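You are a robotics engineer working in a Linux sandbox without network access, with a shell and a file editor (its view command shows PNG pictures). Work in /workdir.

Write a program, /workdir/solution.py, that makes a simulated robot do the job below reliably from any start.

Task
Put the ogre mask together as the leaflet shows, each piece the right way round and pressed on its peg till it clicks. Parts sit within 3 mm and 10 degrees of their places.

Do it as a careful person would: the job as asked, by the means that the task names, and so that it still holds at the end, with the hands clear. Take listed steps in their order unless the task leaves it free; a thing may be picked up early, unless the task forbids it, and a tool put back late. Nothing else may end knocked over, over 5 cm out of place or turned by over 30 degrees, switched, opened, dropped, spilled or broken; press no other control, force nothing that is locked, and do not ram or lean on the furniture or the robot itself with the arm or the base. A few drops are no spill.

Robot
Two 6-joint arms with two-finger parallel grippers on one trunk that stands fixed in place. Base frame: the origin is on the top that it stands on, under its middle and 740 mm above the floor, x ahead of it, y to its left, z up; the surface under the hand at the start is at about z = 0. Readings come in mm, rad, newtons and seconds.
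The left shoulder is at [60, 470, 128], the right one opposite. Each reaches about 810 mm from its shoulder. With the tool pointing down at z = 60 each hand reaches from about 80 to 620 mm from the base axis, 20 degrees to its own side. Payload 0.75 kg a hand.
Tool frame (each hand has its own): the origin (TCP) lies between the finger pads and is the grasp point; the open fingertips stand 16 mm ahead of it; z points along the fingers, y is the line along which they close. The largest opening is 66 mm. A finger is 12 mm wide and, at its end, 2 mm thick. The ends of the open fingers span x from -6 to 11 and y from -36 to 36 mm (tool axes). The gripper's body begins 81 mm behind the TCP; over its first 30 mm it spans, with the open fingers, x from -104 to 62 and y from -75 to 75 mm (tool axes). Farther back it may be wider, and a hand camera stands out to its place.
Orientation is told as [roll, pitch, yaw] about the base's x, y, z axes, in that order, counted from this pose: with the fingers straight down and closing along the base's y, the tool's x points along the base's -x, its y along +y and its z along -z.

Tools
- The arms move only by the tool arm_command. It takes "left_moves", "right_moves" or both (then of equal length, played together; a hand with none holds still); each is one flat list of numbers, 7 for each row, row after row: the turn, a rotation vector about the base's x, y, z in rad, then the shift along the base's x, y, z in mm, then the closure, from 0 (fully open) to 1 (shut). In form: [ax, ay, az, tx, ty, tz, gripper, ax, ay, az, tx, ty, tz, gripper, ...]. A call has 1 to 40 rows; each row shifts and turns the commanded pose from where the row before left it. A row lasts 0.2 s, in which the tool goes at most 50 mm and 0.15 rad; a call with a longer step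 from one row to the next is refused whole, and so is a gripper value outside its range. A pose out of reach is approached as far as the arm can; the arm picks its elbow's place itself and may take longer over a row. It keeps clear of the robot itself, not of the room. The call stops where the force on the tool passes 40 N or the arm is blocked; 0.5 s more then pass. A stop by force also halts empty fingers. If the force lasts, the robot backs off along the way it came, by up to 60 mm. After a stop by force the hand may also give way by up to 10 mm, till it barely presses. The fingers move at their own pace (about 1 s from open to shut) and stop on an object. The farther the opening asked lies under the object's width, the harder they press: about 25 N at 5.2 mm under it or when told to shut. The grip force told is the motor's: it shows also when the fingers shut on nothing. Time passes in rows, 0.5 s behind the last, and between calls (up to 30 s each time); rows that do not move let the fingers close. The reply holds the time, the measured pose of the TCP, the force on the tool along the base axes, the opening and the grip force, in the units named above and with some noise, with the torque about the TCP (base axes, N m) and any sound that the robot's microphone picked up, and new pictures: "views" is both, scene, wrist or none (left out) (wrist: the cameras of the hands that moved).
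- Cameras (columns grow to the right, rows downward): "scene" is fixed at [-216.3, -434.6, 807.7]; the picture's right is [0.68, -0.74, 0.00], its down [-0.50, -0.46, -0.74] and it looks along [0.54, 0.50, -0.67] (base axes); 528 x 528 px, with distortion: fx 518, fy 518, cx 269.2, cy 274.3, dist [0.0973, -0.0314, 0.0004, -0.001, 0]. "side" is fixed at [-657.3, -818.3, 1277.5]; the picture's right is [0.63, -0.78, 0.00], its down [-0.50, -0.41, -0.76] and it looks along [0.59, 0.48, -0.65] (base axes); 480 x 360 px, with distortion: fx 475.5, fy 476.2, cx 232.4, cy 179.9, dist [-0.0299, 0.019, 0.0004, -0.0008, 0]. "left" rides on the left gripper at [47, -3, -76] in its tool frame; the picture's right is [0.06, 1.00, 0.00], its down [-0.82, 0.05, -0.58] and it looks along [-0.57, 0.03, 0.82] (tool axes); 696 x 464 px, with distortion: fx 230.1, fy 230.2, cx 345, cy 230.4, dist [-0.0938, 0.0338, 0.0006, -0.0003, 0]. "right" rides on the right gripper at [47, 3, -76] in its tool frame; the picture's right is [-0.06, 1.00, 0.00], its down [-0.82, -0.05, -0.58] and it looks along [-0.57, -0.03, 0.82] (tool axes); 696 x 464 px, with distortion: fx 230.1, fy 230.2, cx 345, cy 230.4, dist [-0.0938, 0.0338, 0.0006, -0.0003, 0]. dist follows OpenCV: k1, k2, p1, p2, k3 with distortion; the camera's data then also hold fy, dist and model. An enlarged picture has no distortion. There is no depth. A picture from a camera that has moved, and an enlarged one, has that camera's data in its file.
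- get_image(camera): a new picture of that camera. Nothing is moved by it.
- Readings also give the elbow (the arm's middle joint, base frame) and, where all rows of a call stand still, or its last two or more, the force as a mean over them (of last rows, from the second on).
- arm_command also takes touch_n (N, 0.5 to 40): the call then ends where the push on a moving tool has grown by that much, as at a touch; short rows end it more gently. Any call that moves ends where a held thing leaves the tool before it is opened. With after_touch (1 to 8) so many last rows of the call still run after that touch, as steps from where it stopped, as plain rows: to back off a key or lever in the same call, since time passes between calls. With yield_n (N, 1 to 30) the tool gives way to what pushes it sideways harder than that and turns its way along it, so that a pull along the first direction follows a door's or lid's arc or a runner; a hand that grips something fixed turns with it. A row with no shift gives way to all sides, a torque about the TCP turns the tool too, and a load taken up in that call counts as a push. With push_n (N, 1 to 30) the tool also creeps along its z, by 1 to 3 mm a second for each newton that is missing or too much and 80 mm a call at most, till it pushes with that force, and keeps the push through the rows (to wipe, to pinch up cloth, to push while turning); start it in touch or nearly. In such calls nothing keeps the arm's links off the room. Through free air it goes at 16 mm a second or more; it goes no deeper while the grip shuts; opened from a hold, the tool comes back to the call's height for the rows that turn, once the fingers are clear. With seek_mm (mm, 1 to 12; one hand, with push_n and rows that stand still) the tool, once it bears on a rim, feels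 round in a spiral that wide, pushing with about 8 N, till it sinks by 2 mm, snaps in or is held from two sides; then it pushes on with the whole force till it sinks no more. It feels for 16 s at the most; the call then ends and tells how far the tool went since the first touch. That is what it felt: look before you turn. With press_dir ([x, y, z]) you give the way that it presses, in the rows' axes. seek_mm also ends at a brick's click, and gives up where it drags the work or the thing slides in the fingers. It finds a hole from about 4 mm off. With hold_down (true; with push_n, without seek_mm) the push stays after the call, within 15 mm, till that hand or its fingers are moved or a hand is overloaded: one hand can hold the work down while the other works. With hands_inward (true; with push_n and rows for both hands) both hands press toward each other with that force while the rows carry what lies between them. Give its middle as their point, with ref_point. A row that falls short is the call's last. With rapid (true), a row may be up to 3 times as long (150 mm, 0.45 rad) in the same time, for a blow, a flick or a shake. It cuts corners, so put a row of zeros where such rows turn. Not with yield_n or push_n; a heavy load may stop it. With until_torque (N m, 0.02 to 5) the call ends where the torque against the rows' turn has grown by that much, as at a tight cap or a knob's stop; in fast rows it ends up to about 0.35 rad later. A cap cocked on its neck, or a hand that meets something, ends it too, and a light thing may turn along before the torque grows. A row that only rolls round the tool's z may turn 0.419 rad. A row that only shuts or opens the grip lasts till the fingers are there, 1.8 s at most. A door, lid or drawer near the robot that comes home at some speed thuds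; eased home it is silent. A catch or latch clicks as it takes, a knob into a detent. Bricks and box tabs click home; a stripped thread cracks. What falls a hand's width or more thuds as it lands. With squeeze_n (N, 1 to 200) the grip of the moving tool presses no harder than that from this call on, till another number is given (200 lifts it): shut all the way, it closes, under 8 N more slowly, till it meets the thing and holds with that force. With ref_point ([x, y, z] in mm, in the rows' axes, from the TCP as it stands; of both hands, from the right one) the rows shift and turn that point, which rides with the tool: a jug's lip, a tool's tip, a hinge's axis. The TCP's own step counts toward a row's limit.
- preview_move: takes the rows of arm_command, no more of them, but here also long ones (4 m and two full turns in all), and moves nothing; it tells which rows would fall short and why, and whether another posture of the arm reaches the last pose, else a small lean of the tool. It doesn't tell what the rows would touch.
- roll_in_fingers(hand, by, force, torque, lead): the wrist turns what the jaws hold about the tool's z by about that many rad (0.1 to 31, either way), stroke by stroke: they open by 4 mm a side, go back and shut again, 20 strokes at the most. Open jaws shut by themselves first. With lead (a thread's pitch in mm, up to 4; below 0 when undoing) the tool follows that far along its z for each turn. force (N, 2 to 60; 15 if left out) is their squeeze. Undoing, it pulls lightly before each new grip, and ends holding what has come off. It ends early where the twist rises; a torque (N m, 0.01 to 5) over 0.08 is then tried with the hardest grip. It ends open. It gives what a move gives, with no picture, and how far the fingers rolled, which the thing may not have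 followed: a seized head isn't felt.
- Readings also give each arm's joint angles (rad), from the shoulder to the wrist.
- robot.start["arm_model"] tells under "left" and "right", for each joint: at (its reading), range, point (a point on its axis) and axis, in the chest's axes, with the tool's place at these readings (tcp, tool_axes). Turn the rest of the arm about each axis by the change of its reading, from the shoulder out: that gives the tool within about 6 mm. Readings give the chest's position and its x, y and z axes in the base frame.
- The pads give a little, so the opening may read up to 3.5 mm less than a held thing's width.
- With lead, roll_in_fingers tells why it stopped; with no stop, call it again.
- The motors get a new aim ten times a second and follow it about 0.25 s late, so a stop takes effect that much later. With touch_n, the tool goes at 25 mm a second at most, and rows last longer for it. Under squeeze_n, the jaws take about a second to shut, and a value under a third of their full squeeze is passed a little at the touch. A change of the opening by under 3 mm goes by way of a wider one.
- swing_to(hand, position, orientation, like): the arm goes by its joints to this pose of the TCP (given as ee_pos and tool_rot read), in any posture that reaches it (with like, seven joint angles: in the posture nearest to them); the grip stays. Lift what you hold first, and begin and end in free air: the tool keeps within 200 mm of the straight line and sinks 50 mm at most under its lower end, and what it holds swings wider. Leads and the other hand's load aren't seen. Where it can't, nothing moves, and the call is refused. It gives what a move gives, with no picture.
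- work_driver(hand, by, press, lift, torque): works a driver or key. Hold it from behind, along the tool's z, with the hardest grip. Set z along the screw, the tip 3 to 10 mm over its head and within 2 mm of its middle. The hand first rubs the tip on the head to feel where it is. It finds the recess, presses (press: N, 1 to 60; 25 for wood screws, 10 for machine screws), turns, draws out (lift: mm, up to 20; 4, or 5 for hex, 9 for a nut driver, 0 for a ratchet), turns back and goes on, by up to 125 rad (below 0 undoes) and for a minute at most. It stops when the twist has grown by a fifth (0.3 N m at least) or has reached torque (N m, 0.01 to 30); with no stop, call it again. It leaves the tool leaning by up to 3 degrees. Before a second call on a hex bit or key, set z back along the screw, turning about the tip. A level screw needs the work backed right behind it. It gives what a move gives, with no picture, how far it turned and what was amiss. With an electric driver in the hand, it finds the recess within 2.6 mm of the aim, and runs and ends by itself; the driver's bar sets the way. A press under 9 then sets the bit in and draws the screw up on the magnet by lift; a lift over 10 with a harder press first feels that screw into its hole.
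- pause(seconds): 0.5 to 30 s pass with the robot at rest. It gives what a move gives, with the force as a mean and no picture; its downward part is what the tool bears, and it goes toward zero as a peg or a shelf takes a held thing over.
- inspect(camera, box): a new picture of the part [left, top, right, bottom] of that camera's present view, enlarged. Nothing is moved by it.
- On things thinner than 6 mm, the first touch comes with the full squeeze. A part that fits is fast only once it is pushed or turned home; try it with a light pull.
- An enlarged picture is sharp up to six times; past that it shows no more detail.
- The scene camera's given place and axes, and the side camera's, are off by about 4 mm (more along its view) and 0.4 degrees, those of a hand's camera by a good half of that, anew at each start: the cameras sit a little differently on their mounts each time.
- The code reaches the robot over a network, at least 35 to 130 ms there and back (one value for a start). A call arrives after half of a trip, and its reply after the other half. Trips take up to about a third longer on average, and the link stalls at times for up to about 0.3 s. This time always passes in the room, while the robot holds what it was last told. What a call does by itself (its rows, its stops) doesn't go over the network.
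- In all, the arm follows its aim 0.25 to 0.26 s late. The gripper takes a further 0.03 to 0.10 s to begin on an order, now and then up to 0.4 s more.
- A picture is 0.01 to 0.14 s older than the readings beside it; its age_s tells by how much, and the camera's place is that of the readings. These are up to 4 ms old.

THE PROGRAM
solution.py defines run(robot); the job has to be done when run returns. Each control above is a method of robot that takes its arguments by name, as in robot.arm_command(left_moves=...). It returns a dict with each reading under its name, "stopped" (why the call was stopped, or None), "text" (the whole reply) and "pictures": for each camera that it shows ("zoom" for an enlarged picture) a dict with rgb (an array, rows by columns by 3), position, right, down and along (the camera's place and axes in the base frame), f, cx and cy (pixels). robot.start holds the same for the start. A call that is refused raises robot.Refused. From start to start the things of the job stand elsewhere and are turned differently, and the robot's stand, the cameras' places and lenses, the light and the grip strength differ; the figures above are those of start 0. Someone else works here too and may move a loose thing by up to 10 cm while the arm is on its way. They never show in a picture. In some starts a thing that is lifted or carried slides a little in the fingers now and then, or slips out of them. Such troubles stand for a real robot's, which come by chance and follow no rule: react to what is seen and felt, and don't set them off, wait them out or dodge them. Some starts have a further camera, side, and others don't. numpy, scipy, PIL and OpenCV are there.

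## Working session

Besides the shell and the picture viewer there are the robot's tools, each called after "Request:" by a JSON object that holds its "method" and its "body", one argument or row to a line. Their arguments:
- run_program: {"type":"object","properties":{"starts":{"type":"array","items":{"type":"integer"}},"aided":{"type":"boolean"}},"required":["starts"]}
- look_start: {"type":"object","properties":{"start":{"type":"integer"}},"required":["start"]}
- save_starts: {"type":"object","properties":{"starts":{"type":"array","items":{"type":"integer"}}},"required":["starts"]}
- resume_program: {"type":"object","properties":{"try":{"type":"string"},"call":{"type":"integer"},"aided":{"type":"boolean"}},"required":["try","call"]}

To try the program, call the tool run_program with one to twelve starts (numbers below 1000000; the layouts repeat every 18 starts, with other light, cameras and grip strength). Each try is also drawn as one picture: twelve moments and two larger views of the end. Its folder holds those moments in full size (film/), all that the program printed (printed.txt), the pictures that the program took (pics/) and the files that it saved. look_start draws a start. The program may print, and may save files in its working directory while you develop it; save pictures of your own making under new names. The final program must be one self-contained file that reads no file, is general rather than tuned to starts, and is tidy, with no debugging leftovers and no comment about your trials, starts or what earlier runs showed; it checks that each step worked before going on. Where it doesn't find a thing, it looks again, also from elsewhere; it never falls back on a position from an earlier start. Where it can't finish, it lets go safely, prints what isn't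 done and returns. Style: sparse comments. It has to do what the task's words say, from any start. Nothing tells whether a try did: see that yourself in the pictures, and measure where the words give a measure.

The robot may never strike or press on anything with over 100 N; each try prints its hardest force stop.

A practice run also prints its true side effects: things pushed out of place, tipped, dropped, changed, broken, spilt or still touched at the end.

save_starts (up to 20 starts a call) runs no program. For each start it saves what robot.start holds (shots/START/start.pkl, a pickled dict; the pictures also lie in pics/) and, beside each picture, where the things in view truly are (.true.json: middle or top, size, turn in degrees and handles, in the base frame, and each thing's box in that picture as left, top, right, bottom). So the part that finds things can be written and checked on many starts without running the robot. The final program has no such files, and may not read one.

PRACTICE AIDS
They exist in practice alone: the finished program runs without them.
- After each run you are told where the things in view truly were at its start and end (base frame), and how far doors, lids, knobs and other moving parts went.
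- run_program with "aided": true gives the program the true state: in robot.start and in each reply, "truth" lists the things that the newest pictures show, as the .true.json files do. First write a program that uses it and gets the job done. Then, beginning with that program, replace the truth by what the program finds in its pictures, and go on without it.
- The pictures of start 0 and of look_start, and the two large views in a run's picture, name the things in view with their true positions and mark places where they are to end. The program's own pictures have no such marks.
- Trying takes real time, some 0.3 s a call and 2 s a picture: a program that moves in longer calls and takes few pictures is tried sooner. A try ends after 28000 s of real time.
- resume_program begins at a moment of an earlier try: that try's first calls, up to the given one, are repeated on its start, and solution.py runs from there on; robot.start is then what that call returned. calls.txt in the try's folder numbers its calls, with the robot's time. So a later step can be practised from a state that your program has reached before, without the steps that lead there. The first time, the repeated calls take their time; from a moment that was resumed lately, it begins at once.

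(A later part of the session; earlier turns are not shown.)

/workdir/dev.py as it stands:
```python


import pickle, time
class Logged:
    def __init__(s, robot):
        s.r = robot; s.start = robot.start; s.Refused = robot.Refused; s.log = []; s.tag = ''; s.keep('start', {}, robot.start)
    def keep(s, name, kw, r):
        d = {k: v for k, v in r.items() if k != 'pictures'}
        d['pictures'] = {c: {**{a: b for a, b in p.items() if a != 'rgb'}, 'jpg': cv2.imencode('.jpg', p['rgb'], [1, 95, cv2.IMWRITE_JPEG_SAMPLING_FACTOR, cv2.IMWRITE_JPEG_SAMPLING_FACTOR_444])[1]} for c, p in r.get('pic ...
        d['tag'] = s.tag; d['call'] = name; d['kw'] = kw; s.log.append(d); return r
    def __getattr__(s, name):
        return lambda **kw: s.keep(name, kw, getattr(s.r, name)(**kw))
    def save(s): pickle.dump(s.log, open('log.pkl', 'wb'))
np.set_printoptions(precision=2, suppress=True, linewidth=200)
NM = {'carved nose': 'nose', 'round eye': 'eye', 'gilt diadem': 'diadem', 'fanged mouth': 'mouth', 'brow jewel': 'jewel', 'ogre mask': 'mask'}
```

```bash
        best = Fit(None)
        for half in (0, np.pi):
            _, x, y, yaw = plan.match(MASK, np.array([285, -70]), 230, half + np.arange(15) * np.pi / 15)
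            fit = Fit(inv(arm.eye()) @ flat(x, y, FACE_Z, yaw))
            for steps in ([(3, 6), (2, 5), (1.3, 5)], [(1.3, 5), (0.9, 4), (0.7, 3)]):
                fit = self.fit_mask(view, fit.place, hidden, [20, 20, 20, 0.1, 0.1, 0.1], steps)
            best = max(best, fit, key=lambda f: f.share)
        if best.share < 0.55 or best.count < 80:
            return False
        if self.mask is None or norm(twist(inv(arm.eye() @ best.place) @ self.mask.place())[5:]) > 0.3:
            seen = arm.eye() @ best.place
            self.mask = Thing(self.belief, 'mask', flat(*seen[:2, 3], FACE_Z, yaw_of(seen)), 60)
        return self.mask.learn(arm, best)

    def see_mask(self, arm, view):
        """Finds the mask in a picture, near where it is believed to be."""
        fit = self.fit_mask(view, inv(arm.eye()) @ self.mask.place(), arm.cover(view),
                            [5, 5, 4, 0.02, 0.02, 0.04], FINE + [(0.4, 3)])
        return fit.share > 0.6 and fit.count > 60 and self.mask.learn(arm, fit)

    def find_mask(self):
        arm = self.arms['right']
        for x, y, yaw in ((280, -100, 1.0), (280, -100, 0), (300, 30, 1.5), (280, -230, 1.5), (180, -100, 2.2)):
            if self.look_at(arm, (x, y, FACE_Z), 330, yaw) and self.search_mask(arm, arm.picture()):
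                return
        raise Setback('the mask is not to be seen')

    def calibrate(self):
        """Learns each arm's errors by looking at the mask from several sides."""
        for arm in self.arms.values():
            self.park(arm)
            arm.find_fingers()
        self.find_mask()
        for side, yaws in (('right', (2.2, 0, 1.2)), ('left', (-1.2, -2, -0.4))):
            arm, seen = self.arms[side], 0
            for yaw in yaws:
                if self.look_at(arm, self.mask.place()[:3, 3], 230, yaw):
                    if seen or self.search_mask(arm, arm.picture()):
                        view = arm.picture(carry(self.mask.place(), MASK.corners()), 10)
                        seen += self.see_mask(arm, view) or self.search_mask(arm, view)
                    if not arm.knows_fingers:
                        arm.find_fingers()
            check(seen, 'the %s camera cannot make out the mask' % side)

    def fit_piece(self, arm, view, name, place):
        return fit_model(PIECES[name], view, inv(arm.eye()) @ place, arm.cover(view), [6, 6, 3, 0.02, 0.02, 0.15], FINE)

    def spot_pieces(self, arm, view):
        """Adds the pieces on the table that a picture shows and that aren't known yet."""
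        known, camera = view.blank(), inv(arm.eye())
        for thing in self.loose:
            view.cover_piece(known, thing.model, camera @ thing.place())
        for outline, top in ((MASK.outline, 0), (oblong(0, 10, 109, 40), EAR_LEVEL)):
            solid = np.vstack([np.c_[outline, np.full(len(outline), z)] for z in (top, -FACE_Z)])
            view.cover(known, carry(camera @ self.mask.place(), solid))
        known |= self.cover_mounted(view, camera @ self.mask.place())
        plan = Plan(view, arm.eye(), arm.cover(view) | widen(known, 3), TABLE, 10, 2.0)
        for middle, reach, colours in plan.blobs():
            if middle[0] < 25 or clearance(np.r_[middle, 0]) < 0:
                continue
            guesses = [(name, flat(x, y, 0, yaw)) for score, x, y, yaw, name
                       in plan.identify(middle, reach, colours)[:3] if score > 0.15]
            if guesses:
                close = arm.picture(np.vstack([carry(place, PIECES[name].corners()) for name, place in guesses]), 8)
                fit, name, place = max(((self.fit_piece(arm, close, *guess), *guess) for guess in guesses),
                                       key=lambda result: result[0].share)
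                piece = Thing(self.belief, name, place, 20)
                if fit.share > 0.6 and fit.count > 25 and piece.learn(arm, fit):
                    self.loose = [other for other in self.loose
                                  if norm(other.place()[:2, 3] - piece.place()[:2, 3]) > 16] + [piece]

    def survey(self, enough):
        """Looks over the table from one place after another, till enough is found."""
        for side, x, y, distance, yaw in STATIONS:
            if enough():
                break
            arm = self.arms[side]
            if self.look_at(arm, (x, y, 0), distance, yaw):
                self.spot_pieces(arm, arm.picture())

    def count(self, name):
        return sum(piece.name == name for piece in self.loose)

    def see_piece(self, arm, piece, roughly):
        """Makes sure of a piece's place. If it has gone, looks round for it."""
        place, model = piece.place(), piece.model
        view = arm.picture() if roughly else arm.picture(carry(place, model.corners()), 12)
        if roughly:
            x, y = place[:2, 3]
            plan = Plan(view, arm.eye(), arm.cover(view), (x - 120, x + 120, y - 120, y + 120), 10, 1.5)
            turns = np.linspace(-0.24, 0.24, 5) if model.period else np.zeros(1)
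            _, x, y, yaw = plan.match(model, place[:2, 3], 25, yaw_of(place) + turns)
            place = flat(x, y, 0, yaw)
        fit = self.fit_piece(arm, view, piece.name, place)
        if not (fit.share > 0.55 and fit.count > 20 and piece.learn(arm, fit)):
            self.loose.remove(piece)
            self.look_round(arm, piece.place()[:2, 3])
            raise Setback('the %s is not where it was' % piece.name)

    def look_round(self, arm, point):
        if self.look_at(arm, (*point, 0), 300, yaw_of(arm.grip())):
            self.spot_pieces(arm, arm.picture())

    def obstacles(self, but=None):
        """A tree of points of all that lies on the table."""
        face = np.vstack([size * np.vstack([MASK.rim[::4], oval(0, 10, 109, 50, 60)]) for size in (0.3, 0.55, 0.8, 1)])
        points = [carry(self.mask.place(), np.c_[face, 0 * face[:, 0]])]
        points += [carry(piece.place(), piece.model.rings()[0, ::4]) for piece in self.loose if piece is not but]
        return cKDTree(np.vstack(points)[:, :2])


def opening(name):
    return min(GRASPS[name][0] + 17, 66)


def footprint(name, grasp):
    """Points of a piece's frame that the open fingers take up, up to the height of a piece."""
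    reach = opening(name) / 2
    return carry(grasp, [(x, side * (reach + y), z) for side in (1, -1) for x in (-7, 7) for y, z in ((0, 0), (10, 15))])


def crowding(room):
    return (np.maximum(0, 14 - room) / 5) ** 2


def symmetries(model):
    return np.arange(0, 6.2, model.period or np.pi / 6)


class Job(Scene):
    """The left hand brings far pieces within the right hand's reach; that one mounts them."""

    def __init__(self, robot):
        super().__init__(robot)
        self.misses = []

    def pick_effort(self, arm, name, place, grasp, obstacles):
        target = place @ grasp
        room = obstacles.query(carry(place, footprint(name, grasp))[:, :2])[0].min()
        missed = sum(side == arm.side and norm(gap(m, target) * (1, 1, 1, 60, 60, 60)) < 12 for side, m in self.misses)
        return arm.effort(target) + crowding(room) + 2 * missed

    def mounting_grasps(self, name, seat):
        """The (effort, grasp) with which the right hand could bring a piece to its seat."""
        turns = (0, np.pi) if PIECES[name].period else (0, np.pi, 0.45, np.pi - 0.45, -0.45, np.pi + 0.45)
        grasps = [flat(x, y, z, yaw + turn) for x, y, z, yaw in GRASPS[name][1] for turn in turns]
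        options = [(self.arms['right'].effort(self.mask.place() @ seat @ grasp), grasp) for grasp in grasps]
        return [option for option in options if option[0] < np.inf]

    def plan_mounting(self, name, place, grasps, obstacles):
        """The least effort with which the right hand picks a piece up for mounting, the turn
        by which the piece's frame is to be taken, and the grasp."""
        options = [(effort + self.pick_effort(self.arms['right'], name, place @ flat(0, 0, 0, turn), grasp, obstacles),
                    turn, grasp) for effort, grasp in sorted(grasps, key=lambda option: option[0])[:4 if PIECES[name].period else 1]
                   for turn in symmetries(PIECES[name])]
        return min(options, key=lambda option: option[0], default=(np.inf, 0, None))

    def carrying_grasps(self, arm, piece, obstacles):
        """The (effort, grasp) with which a hand could move a piece, leaning if it has to."""
        width, [(_, y, z, yaw), *_] = GRASPS[piece.name]
        round_one, options = not piece.model.period, []
        for turn in np.arange(0, 6.2, np.pi / 6 if round_one else np.pi):
            for pitch in (0, 0.2, -0.2, 0.4, -0.4, 0.55, -0.55):
                for roll in (0,) if round_one else (0, 0.17, -0.17, 0.33, -0.33):
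                    height = max(min(z, 5), 2 + abs(np.sin(roll)) * (width / 2 + 4))
                    grasp = flat(0, y, height, yaw + turn) @ pose(turn=(roll, pitch, 0))
                    effort = self.pick_effort(arm, piece.name, piece.place(), grasp, obstacles)
                    options.append((effort + abs(roll) * width / 3, grasp))
        return sorted([option for option in options if option[0] < np.inf], key=lambda option: option[0])

    def free_place(self, arm, name, start, grasp, grasps, obstacles):
        """The (effort, place) at which a hand can best leave a piece for the right one."""
        model, right = PIECES[name], self.arms['right']
        xy = np.dstack(np.meshgrid(np.arange(90, 460, 12), np.arange(-330, 130, 12))).reshape(-1, 2)
        xy = xy[norm(xy - right.points[0, :2]) < 565]
        outline = np.vstack([model.rings()[0, ::6], footprint(name, grasp), footprint(name, grasps[0][1])])
        options = []
        for turn in (0, -0.5, 0.5, -1.1, 1.1):
            turned = flat(0, 0, 0, yaw_of(start) + turn)
            points = carry(turned, outline) * (1, 1, 0) + np.c_[xy, 0 * xy[:, 0]][:, None]
            room = np.minimum(obstacles.query(points[..., :2])[0], clearance(points) - 25).min(1)
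            wrist = np.c_[xy, np.full(len(xy), HOVER + 12)] + carry(turned @ grasp, (0, 0, 216))
            stretch = norm(wrist - arm.points[1])
            cost = (crowding(room - 12) + 0.5 * abs(turn) + norm(xy - start[:2, 3]) / 400
                    + np.maximum(0, np.maximum(stretch - 20, norm(xy - right.points[0, :2])) - 540) / 25
                    + np.maximum(0, 150 - norm(xy)) / 40 + 100 * (stretch > 592) + 100 * (room < 4))
            for i in np.argsort(cost)[:8:4]:
                place = flat(*xy[i], 0) @ turned
                if cost[i] < 100:
                    effort = arm.effort(place @ grasp) + self.plan_mounting(name, place, grasps, obstacles)[0]
                    options.append((cost[i] + effort, place))
        return min(options, key=lambda option: option[0], default=(np.inf, None))

    def pick(self, arm, piece, grasp):
        width = GRASPS[piece.name][0]
        self.misses.append((arm.side, piece.place() @ grasp))
        self.travel(arm, lifted(piece.place() @ grasp, HOVER))
        arm.set_width(opening(piece.name))
        self.see_piece(arm, piece, True)
        arm.go(lifted(piece.place() @ grasp, 27), 15)
        self.see_piece(arm, piece, False)
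        check(arm.descend(piece.place() @ grasp, 1.2) < 3, 'the fingers came down on something')
        hold = inv(arm.grip()) @ piece.place()
        arm.set_width(0)
        piece.unsettle(5)
        check(abs(arm.width - width) < 2 + 0.15 * width, 'the fingers missed the %s' % piece.name)
        self.loose.remove(piece)
        self.misses.pop()
        arm.held, arm.hold = piece.name, pose((0, -(hold @ grasp)[1, 3], 0)) @ hold
        arm.go(lifted(arm.grip(), 25), 15)
        arm.see_held()

    def put_down(self, arm, place):
        name = arm.held
        self.travel(arm, lifted(place, 25) @ inv(arm.hold))
        arm.see_held()
        check(arm.descend(lifted(place, -1), 3, 1.5) < 7, 'the %s came down on something' % name)
        place = arm.grip() @ arm.hold
        self.loose.append(Thing(self.belief, name, flat(*place[:2, 3], 0, yaw_of(place)), 5))
        arm.let_go(opening(name) - 5)
        arm.go(lifted(arm.grip(), 45), 15)

    def bring_near(self, piece, grasps):
        """Moves a piece to where the right hand can take it well; False if there is no such way."""
        obstacles = self.obstacles(piece)
        for arm in self.arms.values():
            best = np.inf, None, None
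            for effort, grasp in self.carrying_grasps(arm, piece, obstacles)[:8]:
                if effort + 2.5 < best[0]:
                    further, place = self.free_place(arm, piece.name, piece.place(), grasp, grasps, obstacles)
                    best = min(best, (effort + further, grasp, place), key=lambda option: option[0])
            if best[0] < np.inf:
                self.pick(arm, piece, best[1])
                self.put_down(arm, best[2])
                return True
        return False

    def fetch(self, name, seat):
        """Ends with a piece of this kind in the right hand."""
        self.survey(lambda: self.count(name))
        check(self.count(name), 'no %s is to be seen' % name)
        grasps = self.mounting_grasps(name, seat)
        check(grasps, 'the peg for the %s is out of reach' % name)
        plan = lambda piece: self.plan_mounting(name, piece.place(), grasps, self.obstacles(piece))
        pieces = sorted([piece for piece in self.loose if piece.name == name], key=lambda piece: piece.place()[1, 3])
        piece, (effort, turn, grasp) = min(zip(pieces, map(plan, pieces)), key=lambda option: option[1][0])
        if effort > 5 and self.bring_near(piece, grasps):
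            piece = self.loose[-1]
            effort, turn, grasp = plan(piece)
        check(effort < np.inf, 'the %s is out of reach' % name)
        self.belief.x[piece.slots[2]] += turn
        self.pick(self.arms['right'], piece, grasp)

    def see_both(self, arm):
        """Measures the held piece and the mask in one picture; False if the mask has gone."""
        view = arm.picture(carry(arm.grip(), [(-75, -60, -20), (75, 60, -20), (-75, 60, -20)]))
        arm.see_held(view)
        return self.see_mask(arm, view)

    def line_up(self, arm, seat):
        """Brings the held piece just above its peg."""
        goal = lambda height: lifted(self.mask.place() @ seat, height)
        for _ in range(4):
            if abs(gap(arm.grip() @ arm.hold, goal(25))[:3] / (6, 6, 18)).max() > 1:
                self.travel(arm, goal(45) @ inv(arm.hold))
                if not self.see_both(arm):
                    self.find_mask()
                    continue
                arm.go(goal(24) @ inv(arm.hold), 15)
            arm.descend(goal(PEG_HEIGHT + 5), 1.2, 1.5)
            if not self.see_both(arm):
                self.find_mask()
            elif norm(gap(arm.grip() @ arm.hold, goal(PEG_HEIGHT + 5))[:3]) < 5:
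                return
        raise Setback('the piece cannot be brought over its peg')

    def push_home(self, arm, target):
        """Lowers the held piece on its peg and presses till it clicks. Gives the height left."""
        arm.descend(lifted(target, PEG_HEIGHT + 2.5), 0.55)
        clicks, free = arm.clicks, arm.load
        for _ in range(20):
            now = arm.grip() @ arm.hold
            error = gap(now, target)
            height = -error[2]
            if arm.clicks > clicks or height < -3 or arm.load - free > (8 if height > 5.5 else 20):
                break
            if height < 3.5:
                arm.bear_down(3)
            else:
                arm.correct(error * (1, 1, 0, 1, 1, 1) * (height > 6) - (0, 0, 1.8, 0, 0, 0), now[:3, 3], True)
        arm.relax()
        self.mask.unsettle(2)
        return height

    def press(self, arm, name, seat):
        """Presses a piece that sits on its peg with the shut fingertips."""
        top = PIECES[name].height(np.zeros((1, 1, 2)))[0, 0] + PEG_HEIGHT * (name == 'diadem')
        spot = lambda: self.mask.place() @ seat @ flat(0, -2 * (name == 'moustache'), top, turn)
        turn = yaw_of(inv(self.mask.place() @ seat) @ arm.grip())
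        arm.set_width(0)
        arm.go(lifted(spot(), 28), 15)
        check(self.see_mask(arm, arm.picture()), 'the mask is not where it was')
        clicks = arm.clicks
        arm.descend(lifted(spot(), 1), 1.0)
        free = arm.load
        for _ in range(12):
            if arm.clicks > clicks or arm.load - free > 20:
                break
            arm.bear_down(3)
        arm.relax()
        self.mask.unsettle(2)
        arm.go(lifted(arm.grip(), 45), 15)

    def offset(self, arm, view, name, seat):
        """How far a piece in a picture is from its seat: (mm, rad); None if it isn't there."""
        mask = inv(arm.eye()) @ self.mask.place()
        others = [entry for entry in self.mounted if entry[1] is seat]
        hidden = arm.cover(view) | self.cover_mounted(view, mask, *others)
        fit = fit_model(PIECES[name], view, mask @ seat, hidden, [3, 3, 2, 0.05, 0.05, 0.15], FINE)
        error = twist(inv(mask @ seat) @ fit.place)
        return (norm(error[:3]), norm(error[3:])) if fit.share > 0.5 and fit.count > 15 else None

    def mount(self, name, seat):
        arm = self.arms['right']
        clicks = arm.clicks
        for shift in [(0, 0), (0, 0), (1.2, 0), (-1.2, 0), (0, 1.2), (0, -1.2)]:
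            self.line_up(arm, seat)
            height = self.push_home(arm, self.mask.place() @ seat @ pose((*shift, 0)))
            if arm.clicks > clicks or -2 < height < 5:
                break
            arm.go(lifted(arm.grip(), 14), 10)
        else:
            raise Setback('the %s does not go on its peg' % name)
        arm.let_go(GRASPS[name][0] + 3.5)
        arm.go(lifted(arm.grip(), 50), 12)
        for _ in range(3):
            view = arm.picture(carry(self.mask.place() @ seat, oval(0, 0, 70, n=8) @ np.eye(2, 3)))
            if not self.see_mask(arm, view):
                self.find_mask()
                view = arm.picture(carry(self.mask.place(), MASK.corners()))
            check(self.offset(arm, view, name, seat) or arm.clicks > clicks, 'the %s has come off' % name)
            if arm.clicks > clicks:
                self.mounted.append((name, seat))
                return
            self.press(arm, name, seat)
        raise Setback('the %s does not click' % name)

    def recover(self):
        """Ends with both hands empty and raised."""
        for arm in self.arms.values():
            if arm.held and arm.width > 6:
                grasp = inv(arm.hold)
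                grasps = [(0, grasp)]
                _, place = self.free_place(arm, arm.held, arm.grip() @ arm.hold, grasp, grasps, self.obstacles())
                check(place is not None, 'there is no room to put the %s down' % arm.held)
                self.put_down(arm, place)
            elif arm.held:
                point = arm.grip()[:2, 3]
                arm.let_go(66)
                self.look_round(arm, point)
            elif arm.grip()[2, 3] < 70:
                arm.set_width(max(arm.width + 6, 66 * (1 - arm.closure)))
                arm.drive(arm.rise(arm.grip(), 80), 15)

    def persist(self, work, tries):
        """Does a piece of work, beginning again after a setback. Gives the last trouble, if any."""
        trouble = None
        for _ in range(tries):
            try:
                if trouble:
                    self.recover()
                return work()
            except Setback as setback:
                trouble = setback
        return trouble

    def prepare(self):
        self.calibrate()
        names = [name for name, _ in STEPS]
        self.survey(lambda: all(self.count(name) >= names.count(name) for name in PIECES))

    def do_step(self, name, seat):
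        self.fetch(name, seat)
        self.mount(name, seat)

    def finish(self):
        for arm in self.arms.values():
            self.park(arm)


def run(robot):
    job = Job(robot)
    trouble = job.persist(job.prepare, 3)
    for name, socket in STEPS:
        trouble = trouble or job.persist(lambda: job.do_step(name, pose(socket)), 8)
    job.persist(job.recover, 2)
    job.persist(job.finish, 3)
    if trouble:
        print('Not done: %s (%s).' % (', '.join(name for name, _ in STEPS[len(job.mounted):]), trouble))
    else:
        print('The mask is put together.')
E
cat > trace.py <<'E'
import traceback
OUT=[]; DEPTH=[0]; ROB=[None]; N=[0]; LASTFIT=[None]
def fmt(x):
    if isinstance(x,np.ndarray) and x.shape==(4,4): return f'<{x[0,3]:.1f} {x[1,3]:.1f} {x[2,3]:.1f} | '+' '.join(f'{v:.1f}' for v in np.degrees(np.r_[lean_of(x)[:2],yaw_of(x)]))+'>'
    if isinstance(x,Arm): return x.side[0].upper()
    if isinstance(x,Thing): return x.name+fmt(x.place())
    if isinstance(x,Fit): return f'fit({x.share:.2f},{x.count:.0f})'
    if isinstance(x,(View,Job,cKDTree)) or callable(x): return ''
    if isinstance(x,(float,np.floating)): return f'{x:.2f}'
    if isinstance(x,(tuple,list)): return '('+' '.join(fmt(v) for v in x[:4])+')'
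    return str(x)
def note(s): OUT.append(f'{len(ROB[0].log):4d} '+' '*DEPTH[0]+s)
def traced(cls,name,after=None,enter=False):
    f=getattr(cls,name)
    def g(*a,**k):
        head=name+' '+' '.join(s for s in map(fmt,a) if s); n=len(ROB[0].log)
        if enter: note('> '+head); DEPTH[0]+=1
        try: r=f(*a,**k)
        except Setback as e:
            if enter: DEPTH[0]-=1
            note(f'!! {name}: {e}'); raise
        if enter: DEPTH[0]-=1
        if not enter or after: note(('< '+name if enter else head)+f' -> {fmt(r)} [{len(ROB[0].log)-n}] '+(after(*a) if after else ''))
        return r
    setattr(cls,name,g)
def overlay(view,model,place,im,col):
    if not isinstance(model,Model): return
    P=[model.surface(model.edges[None,:,:2])[0]] if len(model.edges) else []
    if model is not MASK: P.append(silhouette(model,view,place)[0])
    for u in view.pixel(carry(place,np.vstack(P))):
        if view.shows(u): cv2.circle(im,tuple(np.round(u*16).astype(int)),12,col,-1,cv2.LINE_AA,4)
_fit=fit_bodies
def fit_bodies(bodies,view,guess,slack,steps):
    f=_fit(bodies,view,guess,slack,steps); LASTFIT[0]=f
    ROB[0].log[view.index].setdefault('fits',[]).append(([(next((n for n,m in PIECES.items() if m is b[0]),'mask' if b[0] is MASK else None),b[1]) for b in bodies],guess,f.place,f.share,f.count))
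    return f
_init=View.__init__
def init(s,p): _init(s,p); s.index=len(ROB[0].log)-1
View.__init__=init
lf=lambda *a: fmt(LASTFIT[0])
for n in ('fetch','mount','bring_near','pick','put_down','recover','press','calibrate','find_mask','look_round'): traced(Job,n,enter=True)
traced(Job,'search_mask',lambda s,*a: lf()+fmt(s.mask)); traced(Job,'see_mask',lambda s,*a: lf()+fmt(s.mask))
traced(Job,'see_piece',lambda s,a,p,r: lf()+fmt(p)); traced(Job,'spot_pieces',lambda s,*a:' '.join(f'{p.name[:4]}({p.place()[0,3]:.0f},{p.place()[1,3]:.0f})' for p in s.loose))
traced(Job,'offset',lambda s,a,v,n,seat: lf()+fmt(inv(s.mask.place()@seat)@a.eye()@LASTFIT[0].place))
traced(Job,'push_home',lambda s,a,t: f'clicks {a.clicks} '+fmt(inv(t)@a.grip()@a.hold))
traced(Arm,'see_held',lambda a,*v: lf()+f' w {a.width} grasp '+fmt(inv(a.hold))); traced(Arm,'find_fingers',lambda a: lf()+str(a.knows_fingers))
traced(Arm,'descend',lambda a,t,*r: fmt(inv(t)@a.grip()@a.hold))
_note=Drive.note
def dn(s,r):
    _note(s,r)
    if r.get('stopped') or r.get('heard') or 'out of reach' in r.get('text',''): note(f'** {s.side} {r.get("stopped")} heard={r.get("heard")} '+' '.join(l for l in r['text'].split('\n') if 'out of reach' in l)[:200])
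Drive.note=dn
_persist=Job.persist
def persist(s,*a): JOB[0]=s; return _persist(s,*a)
Job.persist=persist; JOB=[None]
_run=run
def run(robot):
    ROB[0]=robot=Logged(robot); t0=time.process_time()
    try: _run(robot)
    except Exception: note(traceback.format_exc()); print(traceback.format_exc()[-600:])
    finally:
        robot.save(); open('trace.txt','w').write('\n'.join(OUT)+'\n')
        bad=[l.split('!!')[1].strip() for i,l in enumerate(OUT) if '!!' in l and '!!' not in OUT[i-1]]
        print(f'cpu {time.process_time()-t0:.0f}', 'mounted', len(JOB[0].mounted), 'setbacks', len(bad), [b[:70] for b in bad[:4]])
E
cat > mk.sh <<'E'
cd /workdir; cat src/[a-y]_*.py > vis.py; cat src/[a-y]_*.py dev.py ${1:-trace.py} > solution.py; python3 -c "import solution"
E
bash mk.sh; python3 -m pyflakes solution.py 2>&1 | head
```

```text
python3.13: No module named pyflakes
```

Request:
{"method": "run_program", "body": {
  "starts": [1],
  "aided": true
}}

```text
start 1: the program ran to its end; ended at 970 s after 747 calls; force stops 0; side effects: none; picture: runs/018_start1/film.png
truly, at the start (base frame, mm): ogre mask middle [280.0, -110.0, 19.0], turned -99.0 degrees; carved nose middle [319.0, 33.0, 15.0], turned -90.0 degrees; round eye middle [95.0, 5.0, 10.0], turned -67.0 degrees; round eye middle [111.0, 86.0, 10.0], turned -141.0 degrees; gilt diadem middle [445.0, 58.0, 12.0], turned 45.0 degrees; eyebrow middle [153.0, 35.0, 8.0], turned -86.0 degrees; eyebrow middle [209.0, 116.0, 8.0], turned -169.0 degrees; fanged mouth middle [275.0, 257.0, 8.0], turned -25.0 degrees; moustache middle [93.0, 269.0, 8.0], turned -149.0 degrees; ear ornament middle [393.0, 174.0, 10.0], turned -107.0 degrees; ear ornament middle [316.0, 167.0, 10.0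], turned 41.0 degrees; brow jewel middle [369.0, 312.0, 8.0], turned 42.0 degrees; leaflet middle [583.0, -159.0, 133.0], turned -99.0 degrees
truly, at the end (base frame, mm): ogre mask middle [268.0, -121.0, 19.0], turned -102.0 degrees; carved nose middle [270.0, -121.0, 44.0], turned -101.0 degrees; round eye middle [299.0, -93.0, 40.0], turned -20.0 degrees; round eye middle [285.0, -160.0, 40.0], turned 176.0 degrees; gilt diadem middle [362.0, -142.0, 42.0], turned -103.0 degrees; eyebrow middle [315.0, -168.0, 38.0], turned -103.0 degrees; eyebrow middle [330.0, -98.0, 38.0], turned -103.0 degrees; fanged mouth middle [197.0, -105.0, 38.0], turned -103.0 degrees; moustache middle [230.0, -113.0, 38.0], turned -102.0 degrees; ear ornament middle [294.0, -35.0, 24.0], turned -102.0 degrees; ear ornament middle [255.0, -210.0, 24.0], turned -102.0 degrees; brow jewel middle [356.0, -140.0, 53.0], turned 31.0 degrees; leaflet middle [583.0, -159.0, 133.0], turned -99.0 degrees; enamel tin middle [518.0, -569.0, 26.0], turned -99.0 degrees; desk fan speed dial middle [539.0, 679.0, 202.0], turned to 0.0 degrees (shut 0.0, open 120.0); enamel tin middle [500.0, -678.0, 26.0], turned -99.0 degrees
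truly, parts that move: desk fan speed dial turns from 0 (shut) to 120 (open) degrees: 0 at the start, 0 to 0 on the way, 0 at the end
The mask is put together.
cpu 75 mounted 11 setbacks 1 ['see_piece: the moustache is not where it was']
```

```bash
cd /workdir
wc -l runs/018_start1/trace.txt; cut -c1-170 runs/018_start1/trace.txt | head -120
```

```text
315 runs/018_start1/trace.txt
   1 > calibrate 
   4  find_fingers L -> None [1] fit(0.99,85)True
   7  find_fingers R -> None [1] fit(0.97,83)True
   7  > find_mask 
   9   search_mask R -> True [0] fit(0.80,630)mask<269.0 -109.1 30.0 | 0.0 0.0 -96.7>
  11  search_mask R -> True [0] fit(0.90,726)mask<271.3 -107.5 30.0 | 0.0 0.0 -96.7>
  12  see_mask R -> True [0] fit(0.98,949)mask<272.6 -106.5 30.0 | 0.0 0.0 -96.7>
  14  see_mask R -> True [0] fit(0.99,876)mask<272.9 -107.9 30.0 | 0.0 0.0 -98.5>
  16  see_mask R -> True [0] fit(0.98,977)mask<273.6 -107.5 30.0 | 0.0 0.0 -98.2>
  20  search_mask L -> True [0] fit(0.90,705)mask<274.4 -110.4 30.0 | 0.0 0.0 -98.7>
  21  see_mask L -> True [0] fit(0.96,893)mask<274.6 -110.2 30.0 | 0.0 0.0 -98.7>
  23  see_mask L -> True [0] fit(0.95,857)mask<274.6 -109.8 30.0 | 0.0 0.0 -99.1>
  25  see_mask L -> True [0] fit(0.98,867)mask<274.7 -109.8 30.0 | 0.0 0.0 -99.2>
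  37 spot_pieces L -> None [10] diad(449,51) nose(314,33) eyeb(208,116) ear (314,167) ear (391,174) mous(92,269) mout(273,257) jewe(366,313)
  42 spot_pieces L -> None [3] diad(449,51) nose(314,33) eyeb(208,116) ear (314,167) ear (391,174) mous(92,269) mout(273,257) jewe(366,313) eyeb(150,35)
  45 spot_pieces L -> None [1] diad(449,51) nose(314,33) eyeb(208,116) ear (314,167) ear (391,174) mous(92,269) mout(273,257) jewe(366,313) eyeb(150,35)
  49 spot_pieces L -> None [2] diad(449,51) nose(314,33) eyeb(208,116) ear (314,167) ear (391,174) mous(91,269) mout(273,257) jewe(366,313) eyeb(150,35) eye(93,4) eye(108
  49 > fetch nose <0.0 0.0 0.0 | 0.0 0.0 0.0>
  49  > pick R nose<313.9 33.3 0.0 | 0.0 0.0 -89.9> <0.0 2.3 6.0 | 0.0 0.0 180.0>
  53   see_piece R nose<313.9 33.3 0.0 | 0.0 0.0 -89.9> True -> None [1] fit(0.97,187)nose<314.2 33.7 0.0 | 0.0 0.0 -90.1>
  55   see_piece R nose<314.2 33.7 0.0 | 0.0 0.0 -90.1> False -> None [1] fit(0.99,191)nose<314.2 33.7 0.0 | 0.0 0.0 -90.1>
  58   descend R <316.5 33.7 6.0 | 0.0 0.0 89.9> 1.20 -> 0.43 [3] <-0.7 -0.5 0.4 | -0.6 -0.4 -0.1>
  61   see_held R -> None [1] fit(0.97,158) w 51.3 grasp <-1.6 2.5 5.6 | 0.7 0.4 179.8>
  61 > mount nose <0.0 0.0 0.0 | 0.0 0.0 0.0>
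  64  see_held R -> None [0] fit(0.75,121) w 51.3 grasp <-1.9 2.7 4.9 | 0.7 0.7 180.0>
  64  see_mask R -> True [0] fit(1.00,623)mask<275.6 -109.6 30.0 | 0.0 0.0 -99.2>
  68  descend R <275.6 -109.6 43.0 | 0.0 0.0 -99.2> 1.20 1.50 -> 0.05 [3] <0.1 0.5 0.1 | 0.2 0.2 -0.2>
  69  see_held R -> None [0] fit(0.78,126) w 51.3 grasp <-1.8 2.7 5.7 | 0.8 0.9 180.0>
  69  see_mask R -> True [0] fit(0.96,488)mask<275.9 -109.5 30.0 | 0.0 0.0 -99.2>
  71  descend R <275.9 -109.5 40.5 | 0.0 0.0 -99.2> 0.55 -> 0.52 [2] <-0.0 -0.1 0.5 | 0.1 0.2 -0.1>
  77  push_home R <275.9 -109.5 30.0 | 0.0 0.0 -99.2> -> 6.87 [8] clicks 0 <-1.8 0.7 6.8 | 1.0 1.5 -0.1>
  80  descend R <275.9 -109.5 43.0 | 0.0 0.0 -99.2> 1.20 1.50 -> 0.02 [2] <0.1 0.0 0.0 | 1.0 1.7 -0.1>
  81  see_held R -> None [0] fit(0.05,9) w 51.3 grasp <-1.8 2.8 6.1 | 0.8 14.3 179.7>
  81  see_mask R -> True [0] fit(0.96,494)mask<275.9 -110.2 30.0 | 0.0 0.0 -99.1>
  87  descend R <275.9 -110.2 40.5 | 0.0 0.0 -99.1> 0.55 -> 0.59 [6] <-0.3 0.0 0.6 | 1.0 1.8 0.0>
  93  push_home R <275.9 -110.2 30.0 | 0.0 0.0 -99.1> -> 9.67 [12] clicks 0 <-1.2 0.6 9.8 | 1.6 4.2 0.1>
  96  descend R <275.9 -110.2 43.0 | 0.0 0.0 -99.1> 1.20 1.50 -> 0.82 [2] <-0.0 -0.2 0.8 | 0.1 0.9 0.1>
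  97  see_held R -> None [0] fit(0.13,24) w 51.3 grasp <-1.9 2.7 4.4 | 0.7 3.1 -179.0>
  97  see_mask R -> True [0] fit(0.97,410)mask<276.4 -110.4 30.0 | 0.0 0.0 -99.2>
 101  descend R <276.2 -111.6 40.5 | 0.0 0.0 -99.2> 0.55 -> 0.91 [4] <-0.6 0.1 0.9 | 0.5 1.3 0.1>
 106  ** right None heard=snap 
 107  push_home R <276.2 -111.6 30.0 | 0.0 0.0 -99.2> -> 1.24 [10] clicks 1 <0.1 -0.2 1.2 | 0.9 2.1 -0.4>
 110  see_mask R -> True [0] fit(0.93,643)mask<275.5 -109.9 30.0 | 0.0 0.0 -99.4>
 110  offset R nose <0.0 0.0 0.0 | 0.0 0.0 0.0> -> (1.09 0.01) [0] fit(0.86,166)<0.1 -0.3 1.1 | -0.4 0.2 0.4>
 110 > fetch eye <34.1 26.0 0.0 | 0.0 0.0 0.0>
 110  > pick R eye<108.9 85.4 0.0 | 0.0 0.0 -60.1> <0.0 0.0 3.5 | 0.0 0.0 154.2>
 114   see_piece R eye<108.9 85.4 0.0 | 0.0 0.0 -60.1> True -> None [1] fit(0.96,126)eye<108.6 85.9 0.0 | 0.0 0.0 -60.2>
 116   see_piece R eye<108.6 85.9 0.0 | 0.0 0.0 -60.2> False -> None [1] fit(1.00,131)eye<108.6 86.0 0.0 | 0.0 0.0 -60.3>
 122   descend R <108.6 86.0 3.5 | 0.0 0.0 93.9> 1.20 -> -0.17 [6] <0.3 -0.8 -0.2 | 0.0 0.1 -0.2>
 125   see_held R -> None [1] fit(0.99,110) w 28.3 grasp <-1.8 0.9 4.3 | 0.4 0.7 154.0>
 125 > mount eye <34.1 26.0 0.0 | 0.0 0.0 0.0>
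 128  see_held R -> None [0] fit(1.00,111) w 28.3 grasp <-2.0 0.9 4.4 | 0.6 1.2 154.0>
 128  see_mask R -> True [0] fit(0.95,578)mask<275.5 -110.2 30.0 | 0.0 0.0 -99.4>
 131  descend R <295.5 -148.1 43.0 | 0.0 0.0 -99.4> 1.20 1.50 -> 0.05 [2] <-0.0 -0.0 0.0 | 0.5 1.3 -0.1>
 132  see_held R -> None [0] fit(1.00,110) w 28.3 grasp <-2.1 0.9 4.3 | 0.7 1.3 154.0>
 132  see_mask R -> True [0] fit(0.94,333)mask<275.6 -110.3 30.0 | 0.0 0.0 -99.4>
 134  descend R <295.7 -148.2 40.5 | 0.0 0.0 -99.4> 0.55 -> -0.57 [2] <0.4 0.4 -0.6 | 0.9 1.4 -0.1>
 140  ** right None heard=snap 
 141  push_home R <295.7 -148.2 30.0 | 0.0 0.0 -99.4> -> 0.98 [9] clicks 2 <1.5 -0.0 1.0 | 1.1 2.4 -0.8>
 144  see_mask R -> True [0] fit(0.85,483)mask<275.0 -109.5 30.0 | 0.0 0.0 -99.5>
 144  offset R eye <34.1 26.0 0.0 | 0.0 0.0 0.0> -> (0.60 0.01) [0] fit(0.98,129)<0.0 0.1 0.6 | -0.4 -0.7 0.1>
 144 > fetch eye <-34.1 26.0 0.0 | 0.0 0.0 0.0>
 144  > pick R eye<93.0 4.4 0.0 | 0.0 0.0 -150.1> <0.0 0.0 3.5 | 0.0 0.0 154.2>
 149   see_piece R eye<93.0 4.4 0.0 | 0.0 0.0 -150.1> True -> None [1] fit(0.81,106)eye<93.4 3.4 0.0 | 0.0 0.0 -149.9>
 151   see_piece R eye<93.4 3.4 0.0 | 0.0 0.0 -149.9> False -> None [1] fit(0.90,118)eye<93.7 3.4 0.0 | 0.0 0.0 -149.6>
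 156   descend R <93.7 3.4 3.5 | 0.0 0.0 4.6> 1.20 -> -0.71 [5] <0.1 -0.8 -0.7 | 0.3 -0.4 0.1>
 159   see_held R -> None [1] fit(0.80,88) w 28.4 grasp <0.5 -0.3 3.3 | 0.0 0.7 154.3>
 159 > mount eye <-34.1 26.0 0.0 | 0.0 0.0 0.0>
 163  see_held R -> None [0] fit(0.82,90) w 28.4 grasp <0.3 -0.3 3.2 | 0.4 1.6 154.3>
 163  see_mask R -> True [0] fit(0.95,727)mask<275.4 -109.5 30.0 | 0.0 0.0 -99.4>
 167  descend R <306.7 -80.1 43.0 | 0.0 0.0 -99.4> 1.20 1.50 -> 1.05 [3] <-0.0 0.6 1.0 | 0.4 0.3 -0.0>
 168  see_held R -> None [0] fit(0.75,83) w 28.4 grasp <0.4 -0.3 3.3 | 0.5 2.0 154.3>
 168  see_mask R -> True [0] fit(0.90,506)mask<275.4 -109.6 30.0 | 0.0 0.0 -99.5>
 175  descend R <306.7 -80.2 40.5 | 0.0 0.0 -99.5> 0.55 -> -0.96 [7] <0.6 0.0 -1.0 | 0.3 -0.0 0.1>
 179  ** right None heard=snap 
 180  push_home R <306.7 -80.2 30.0 | 0.0 0.0 -99.5> -> 1.08 [12] clicks 3 <1.1 0.2 1.1 | 0.7 0.8 -0.3>
 183  see_mask R -> True [0] fit(0.90,681)mask<275.5 -109.2 30.0 | 0.0 0.0 -99.4>
 183  offset R eye <-34.1 26.0 0.0 | 0.0 0.0 0.0> -> (0.89 0.01) [0] fit(0.83,109)<0.1 -0.0 0.9 | -0.3 -0.6 0.0>
 183 > fetch diadem <0.0 87.9 0.0 | 0.0 0.0 0.0>
 183  > bring_near diadem<449.5 51.4 0.0 | 0.0 0.0 44.7> ((0.76 <0.0 9.4 5.5 | 0.0 0.0 0.0>) (0.18 <0.0 9.4 5.5 | 0.0 0.0 180.0>))
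 183   > pick L diadem<449.5 51.4 0.0 | 0.0 0.0 44.7> <0.0 9.4 5.0 | 0.0 0.0 180.0>
 189    see_piece L diadem<449.5 51.4 0.0 | 0.0 0.0 44.7> True -> None [1] fit(0.98,716)diadem<449.0 51.7 0.0 | 0.0 0.0 44.6>
 191    see_piece L diadem<449.0 51.7 0.0 | 0.0 0.0 44.6> False -> None [1] fit(1.00,729)diadem<449.0 51.6 0.0 | 0.0 0.0 44.6>
 195    descend L <442.4 58.3 5.0 | 0.0 0.0 -135.4> 1.20 -> 0.61 [4] <-0.2 0.2 0.6 | -0.9 0.3 -0.2>
 198    see_held L -> None [1] fit(0.97,673) w 44.3 grasp <3.8 9.4 4.6 | 1.0 -0.4 179.6>
 198   > put_down L <234.0 30.0 0.0 | 0.0 0.0 44.7>
 202    see_held L -> None [1] fit(0.97,672) w 44.3 grasp <3.8 9.4 4.7 | 1.1 -0.6 179.5>
 206    descend L <234.0 30.0 -1.0 | 0.0 0.0 44.7> 3 1.50 -> 1.28 [4] <-0.7 0.4 1.3 | -1.4 -0.4 -0.3>
 208  > pick R diadem<233.2 29.8 0.0 | 0.0 0.0 44.4> <0.0 9.4 5.5 | 0.0 0.0 0.0>
 214   see_piece R diadem<233.2 29.8 0.0 | 0.0 0.0 44.4> True -> None [1] fit(0.92,669)diadem<234.2 30.2 0.0 | 0.0 0.0 44.3>
 216   see_piece R diadem<234.2 30.2 0.0 | 0.0 0.0 44.3> False -> None [1] fit(0.99,721)diadem<234.3 30.3 0.0 | 0.0 0.0 44.3>
 220   descend R <227.7 37.0 5.5 | 0.0 0.0 44.3> 1.20 -> 0.24 [4] <0.3 1.1 0.2 | 0.5 -0.3 0.0>
 223   see_held R -> None [1] fit(0.93,641) w 44.0 grasp <0.3 9.5 6.1 | 0.6 -0.6 0.3>
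 223 > mount diadem <0.0 87.9 0.0 | 0.0 0.0 0.0>
 226  see_held R -> None [0] fit(0.94,580) w 44.0 grasp <0.3 9.6 6.3 | 0.5 -0.7 0.3>
 226  see_mask R -> True [0] fit(0.71,359)mask<273.1 -110.1 30.0 | 0.0 0.0 -99.8>
 231  descend R <359.7 -125.0 43.0 | 0.0 0.0 -99.8> 1.20 1.50 -> 0.03 [4] <-0.2 -0.6 0.0 | -0.2 0.4 0.1>
 232  see_held R -> None [0] fit(0.93,572) w 44.0 grasp <0.6 9.5 6.0 | 0.5 -0.7 0.3>
 232  see_mask R -> True [0] fit(0.83,257)mask<273.0 -110.2 30.0 | 0.0 0.0 -99.8>
 237  descend R <359.6 -125.2 40.5 | 0.0 0.0 -99.8> 0.55 -> 0.71 [5] <-0.2 0.0 0.7 | -0.0 0.3 -0.0>
 241  push_home R <359.6 -125.2 30.0 | 0.0 0.0 -99.8> -> 8.09 [9] clicks 3 <-0.3 0.1 8.0 | 0.5 1.0 -0.2>
 244  descend R <359.6 -125.2 43.0 | 0.0 0.0 -99.8> 1.20 1.50 -> -0.36 [2] <0.7 0.2 -0.4 | 1.0 1.6 -0.3>
 245  see_held R -> None [0] fit(0.94,579) w 44.0 grasp <0.6 9.4 5.9 | 0.6 -0.7 0.3>
 245  see_mask R -> True [0] fit(0.80,254)mask<272.5 -110.3 30.0 | 0.0 0.0 -99.9>
 247  descend R <359.1 -125.4 40.5 | 0.0 0.0 -99.9> 0.55 -> 0.42 [2] <0.3 -0.5 0.4 | 1.0 1.7 0.3>
 252  push_home R <359.1 -125.4 30.0 | 0.0 0.0 -99.9> -> 8.11 [7] clicks 3 <-0.1 0.3 8.3 | 1.6 2.5 -0.2>
 255  descend R <359.1 -125.4 43.0 | 0.0 0.0 -99.9> 1.20 1.50 -> 0.81 [2] <0.5 0.2 0.8 | 0.2 0.1 -0.2>
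 256  see_held R -> None [0] fit(0.93,577) w 44.0 grasp <0.6 9.4 5.9 | 0.6 -0.7 0.3>
 256  see_mask R -> True [0] fit(0.82,258)mask<272.6 -110.8 30.0 | 0.0 0.0 -99.9>
 258  descend R <359.0 -127.0 40.5 | 0.0 0.0 -99.9> 0.55 -> 0.65 [2] <0.5 0.3 0.7 | 0.5 -0.2 0.2>
 262  push_home R <359.0 -127.0 30.0 | 0.0 0.0 -99.9> -> 8.50 [6] clicks 3 <-0.1 0.2 8.5 | 0.4 0.4 0.3>
 266  descend R <359.2 -125.8 43.0 | 0.0 0.0 -99.9> 1.20 1.50 -> 0.47 [3] <-0.4 -0.1 0.5 | 0.5 0.7 0.1>
 267  see_held R -> None [0] fit(0.93,576) w 44.0 grasp <0.6 9.5 6.0 | 0.6 -0.7 0.3>
 267  see_mask R -> True [0] fit(0.82,251)mask<272.3 -111.0 30.0 | 0.0 0.0 -99.8>
 271  descend R <359.2 -124.9 40.5 | 0.0 0.0 -99.8> 0.55 -> 0.52 [4] <-0.2 -0.3 0.5 | 0.5 1.0 0.2>
 275  push_home R <359.2 -124.9 30.0 | 0.0 0.0 -99.8> -> 8.28 [8] clicks 3 <-0.8 0.4 8.1 | 1.0 1.6 -0.2>
 278  descend R <358.9 -126.1 43.0 | 0.0 0.0 -99.8> 1.20 1.50 -> -1.15 [2] <0.2 0.3 -1.2 | 1.2 1.2 -0.2>
 279  see_held R -> None [0] fit(0.93,578) w 44.0 grasp <0.6 9.5 5.9 | 0.6 -0.3 0.3>
 279  see_mask R -> True [0] fit(0.80,254)mask<272.2 -110.9 30.0 | 0.0 0.0 -99.9>
 300  descend R <360.0 -126.2 40.5 | 0.0 0.0 -99.9> 0.55 -> 0.78 [21] <-0.4 0.2 0.8 | 1.8 1.8 0.0>
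```

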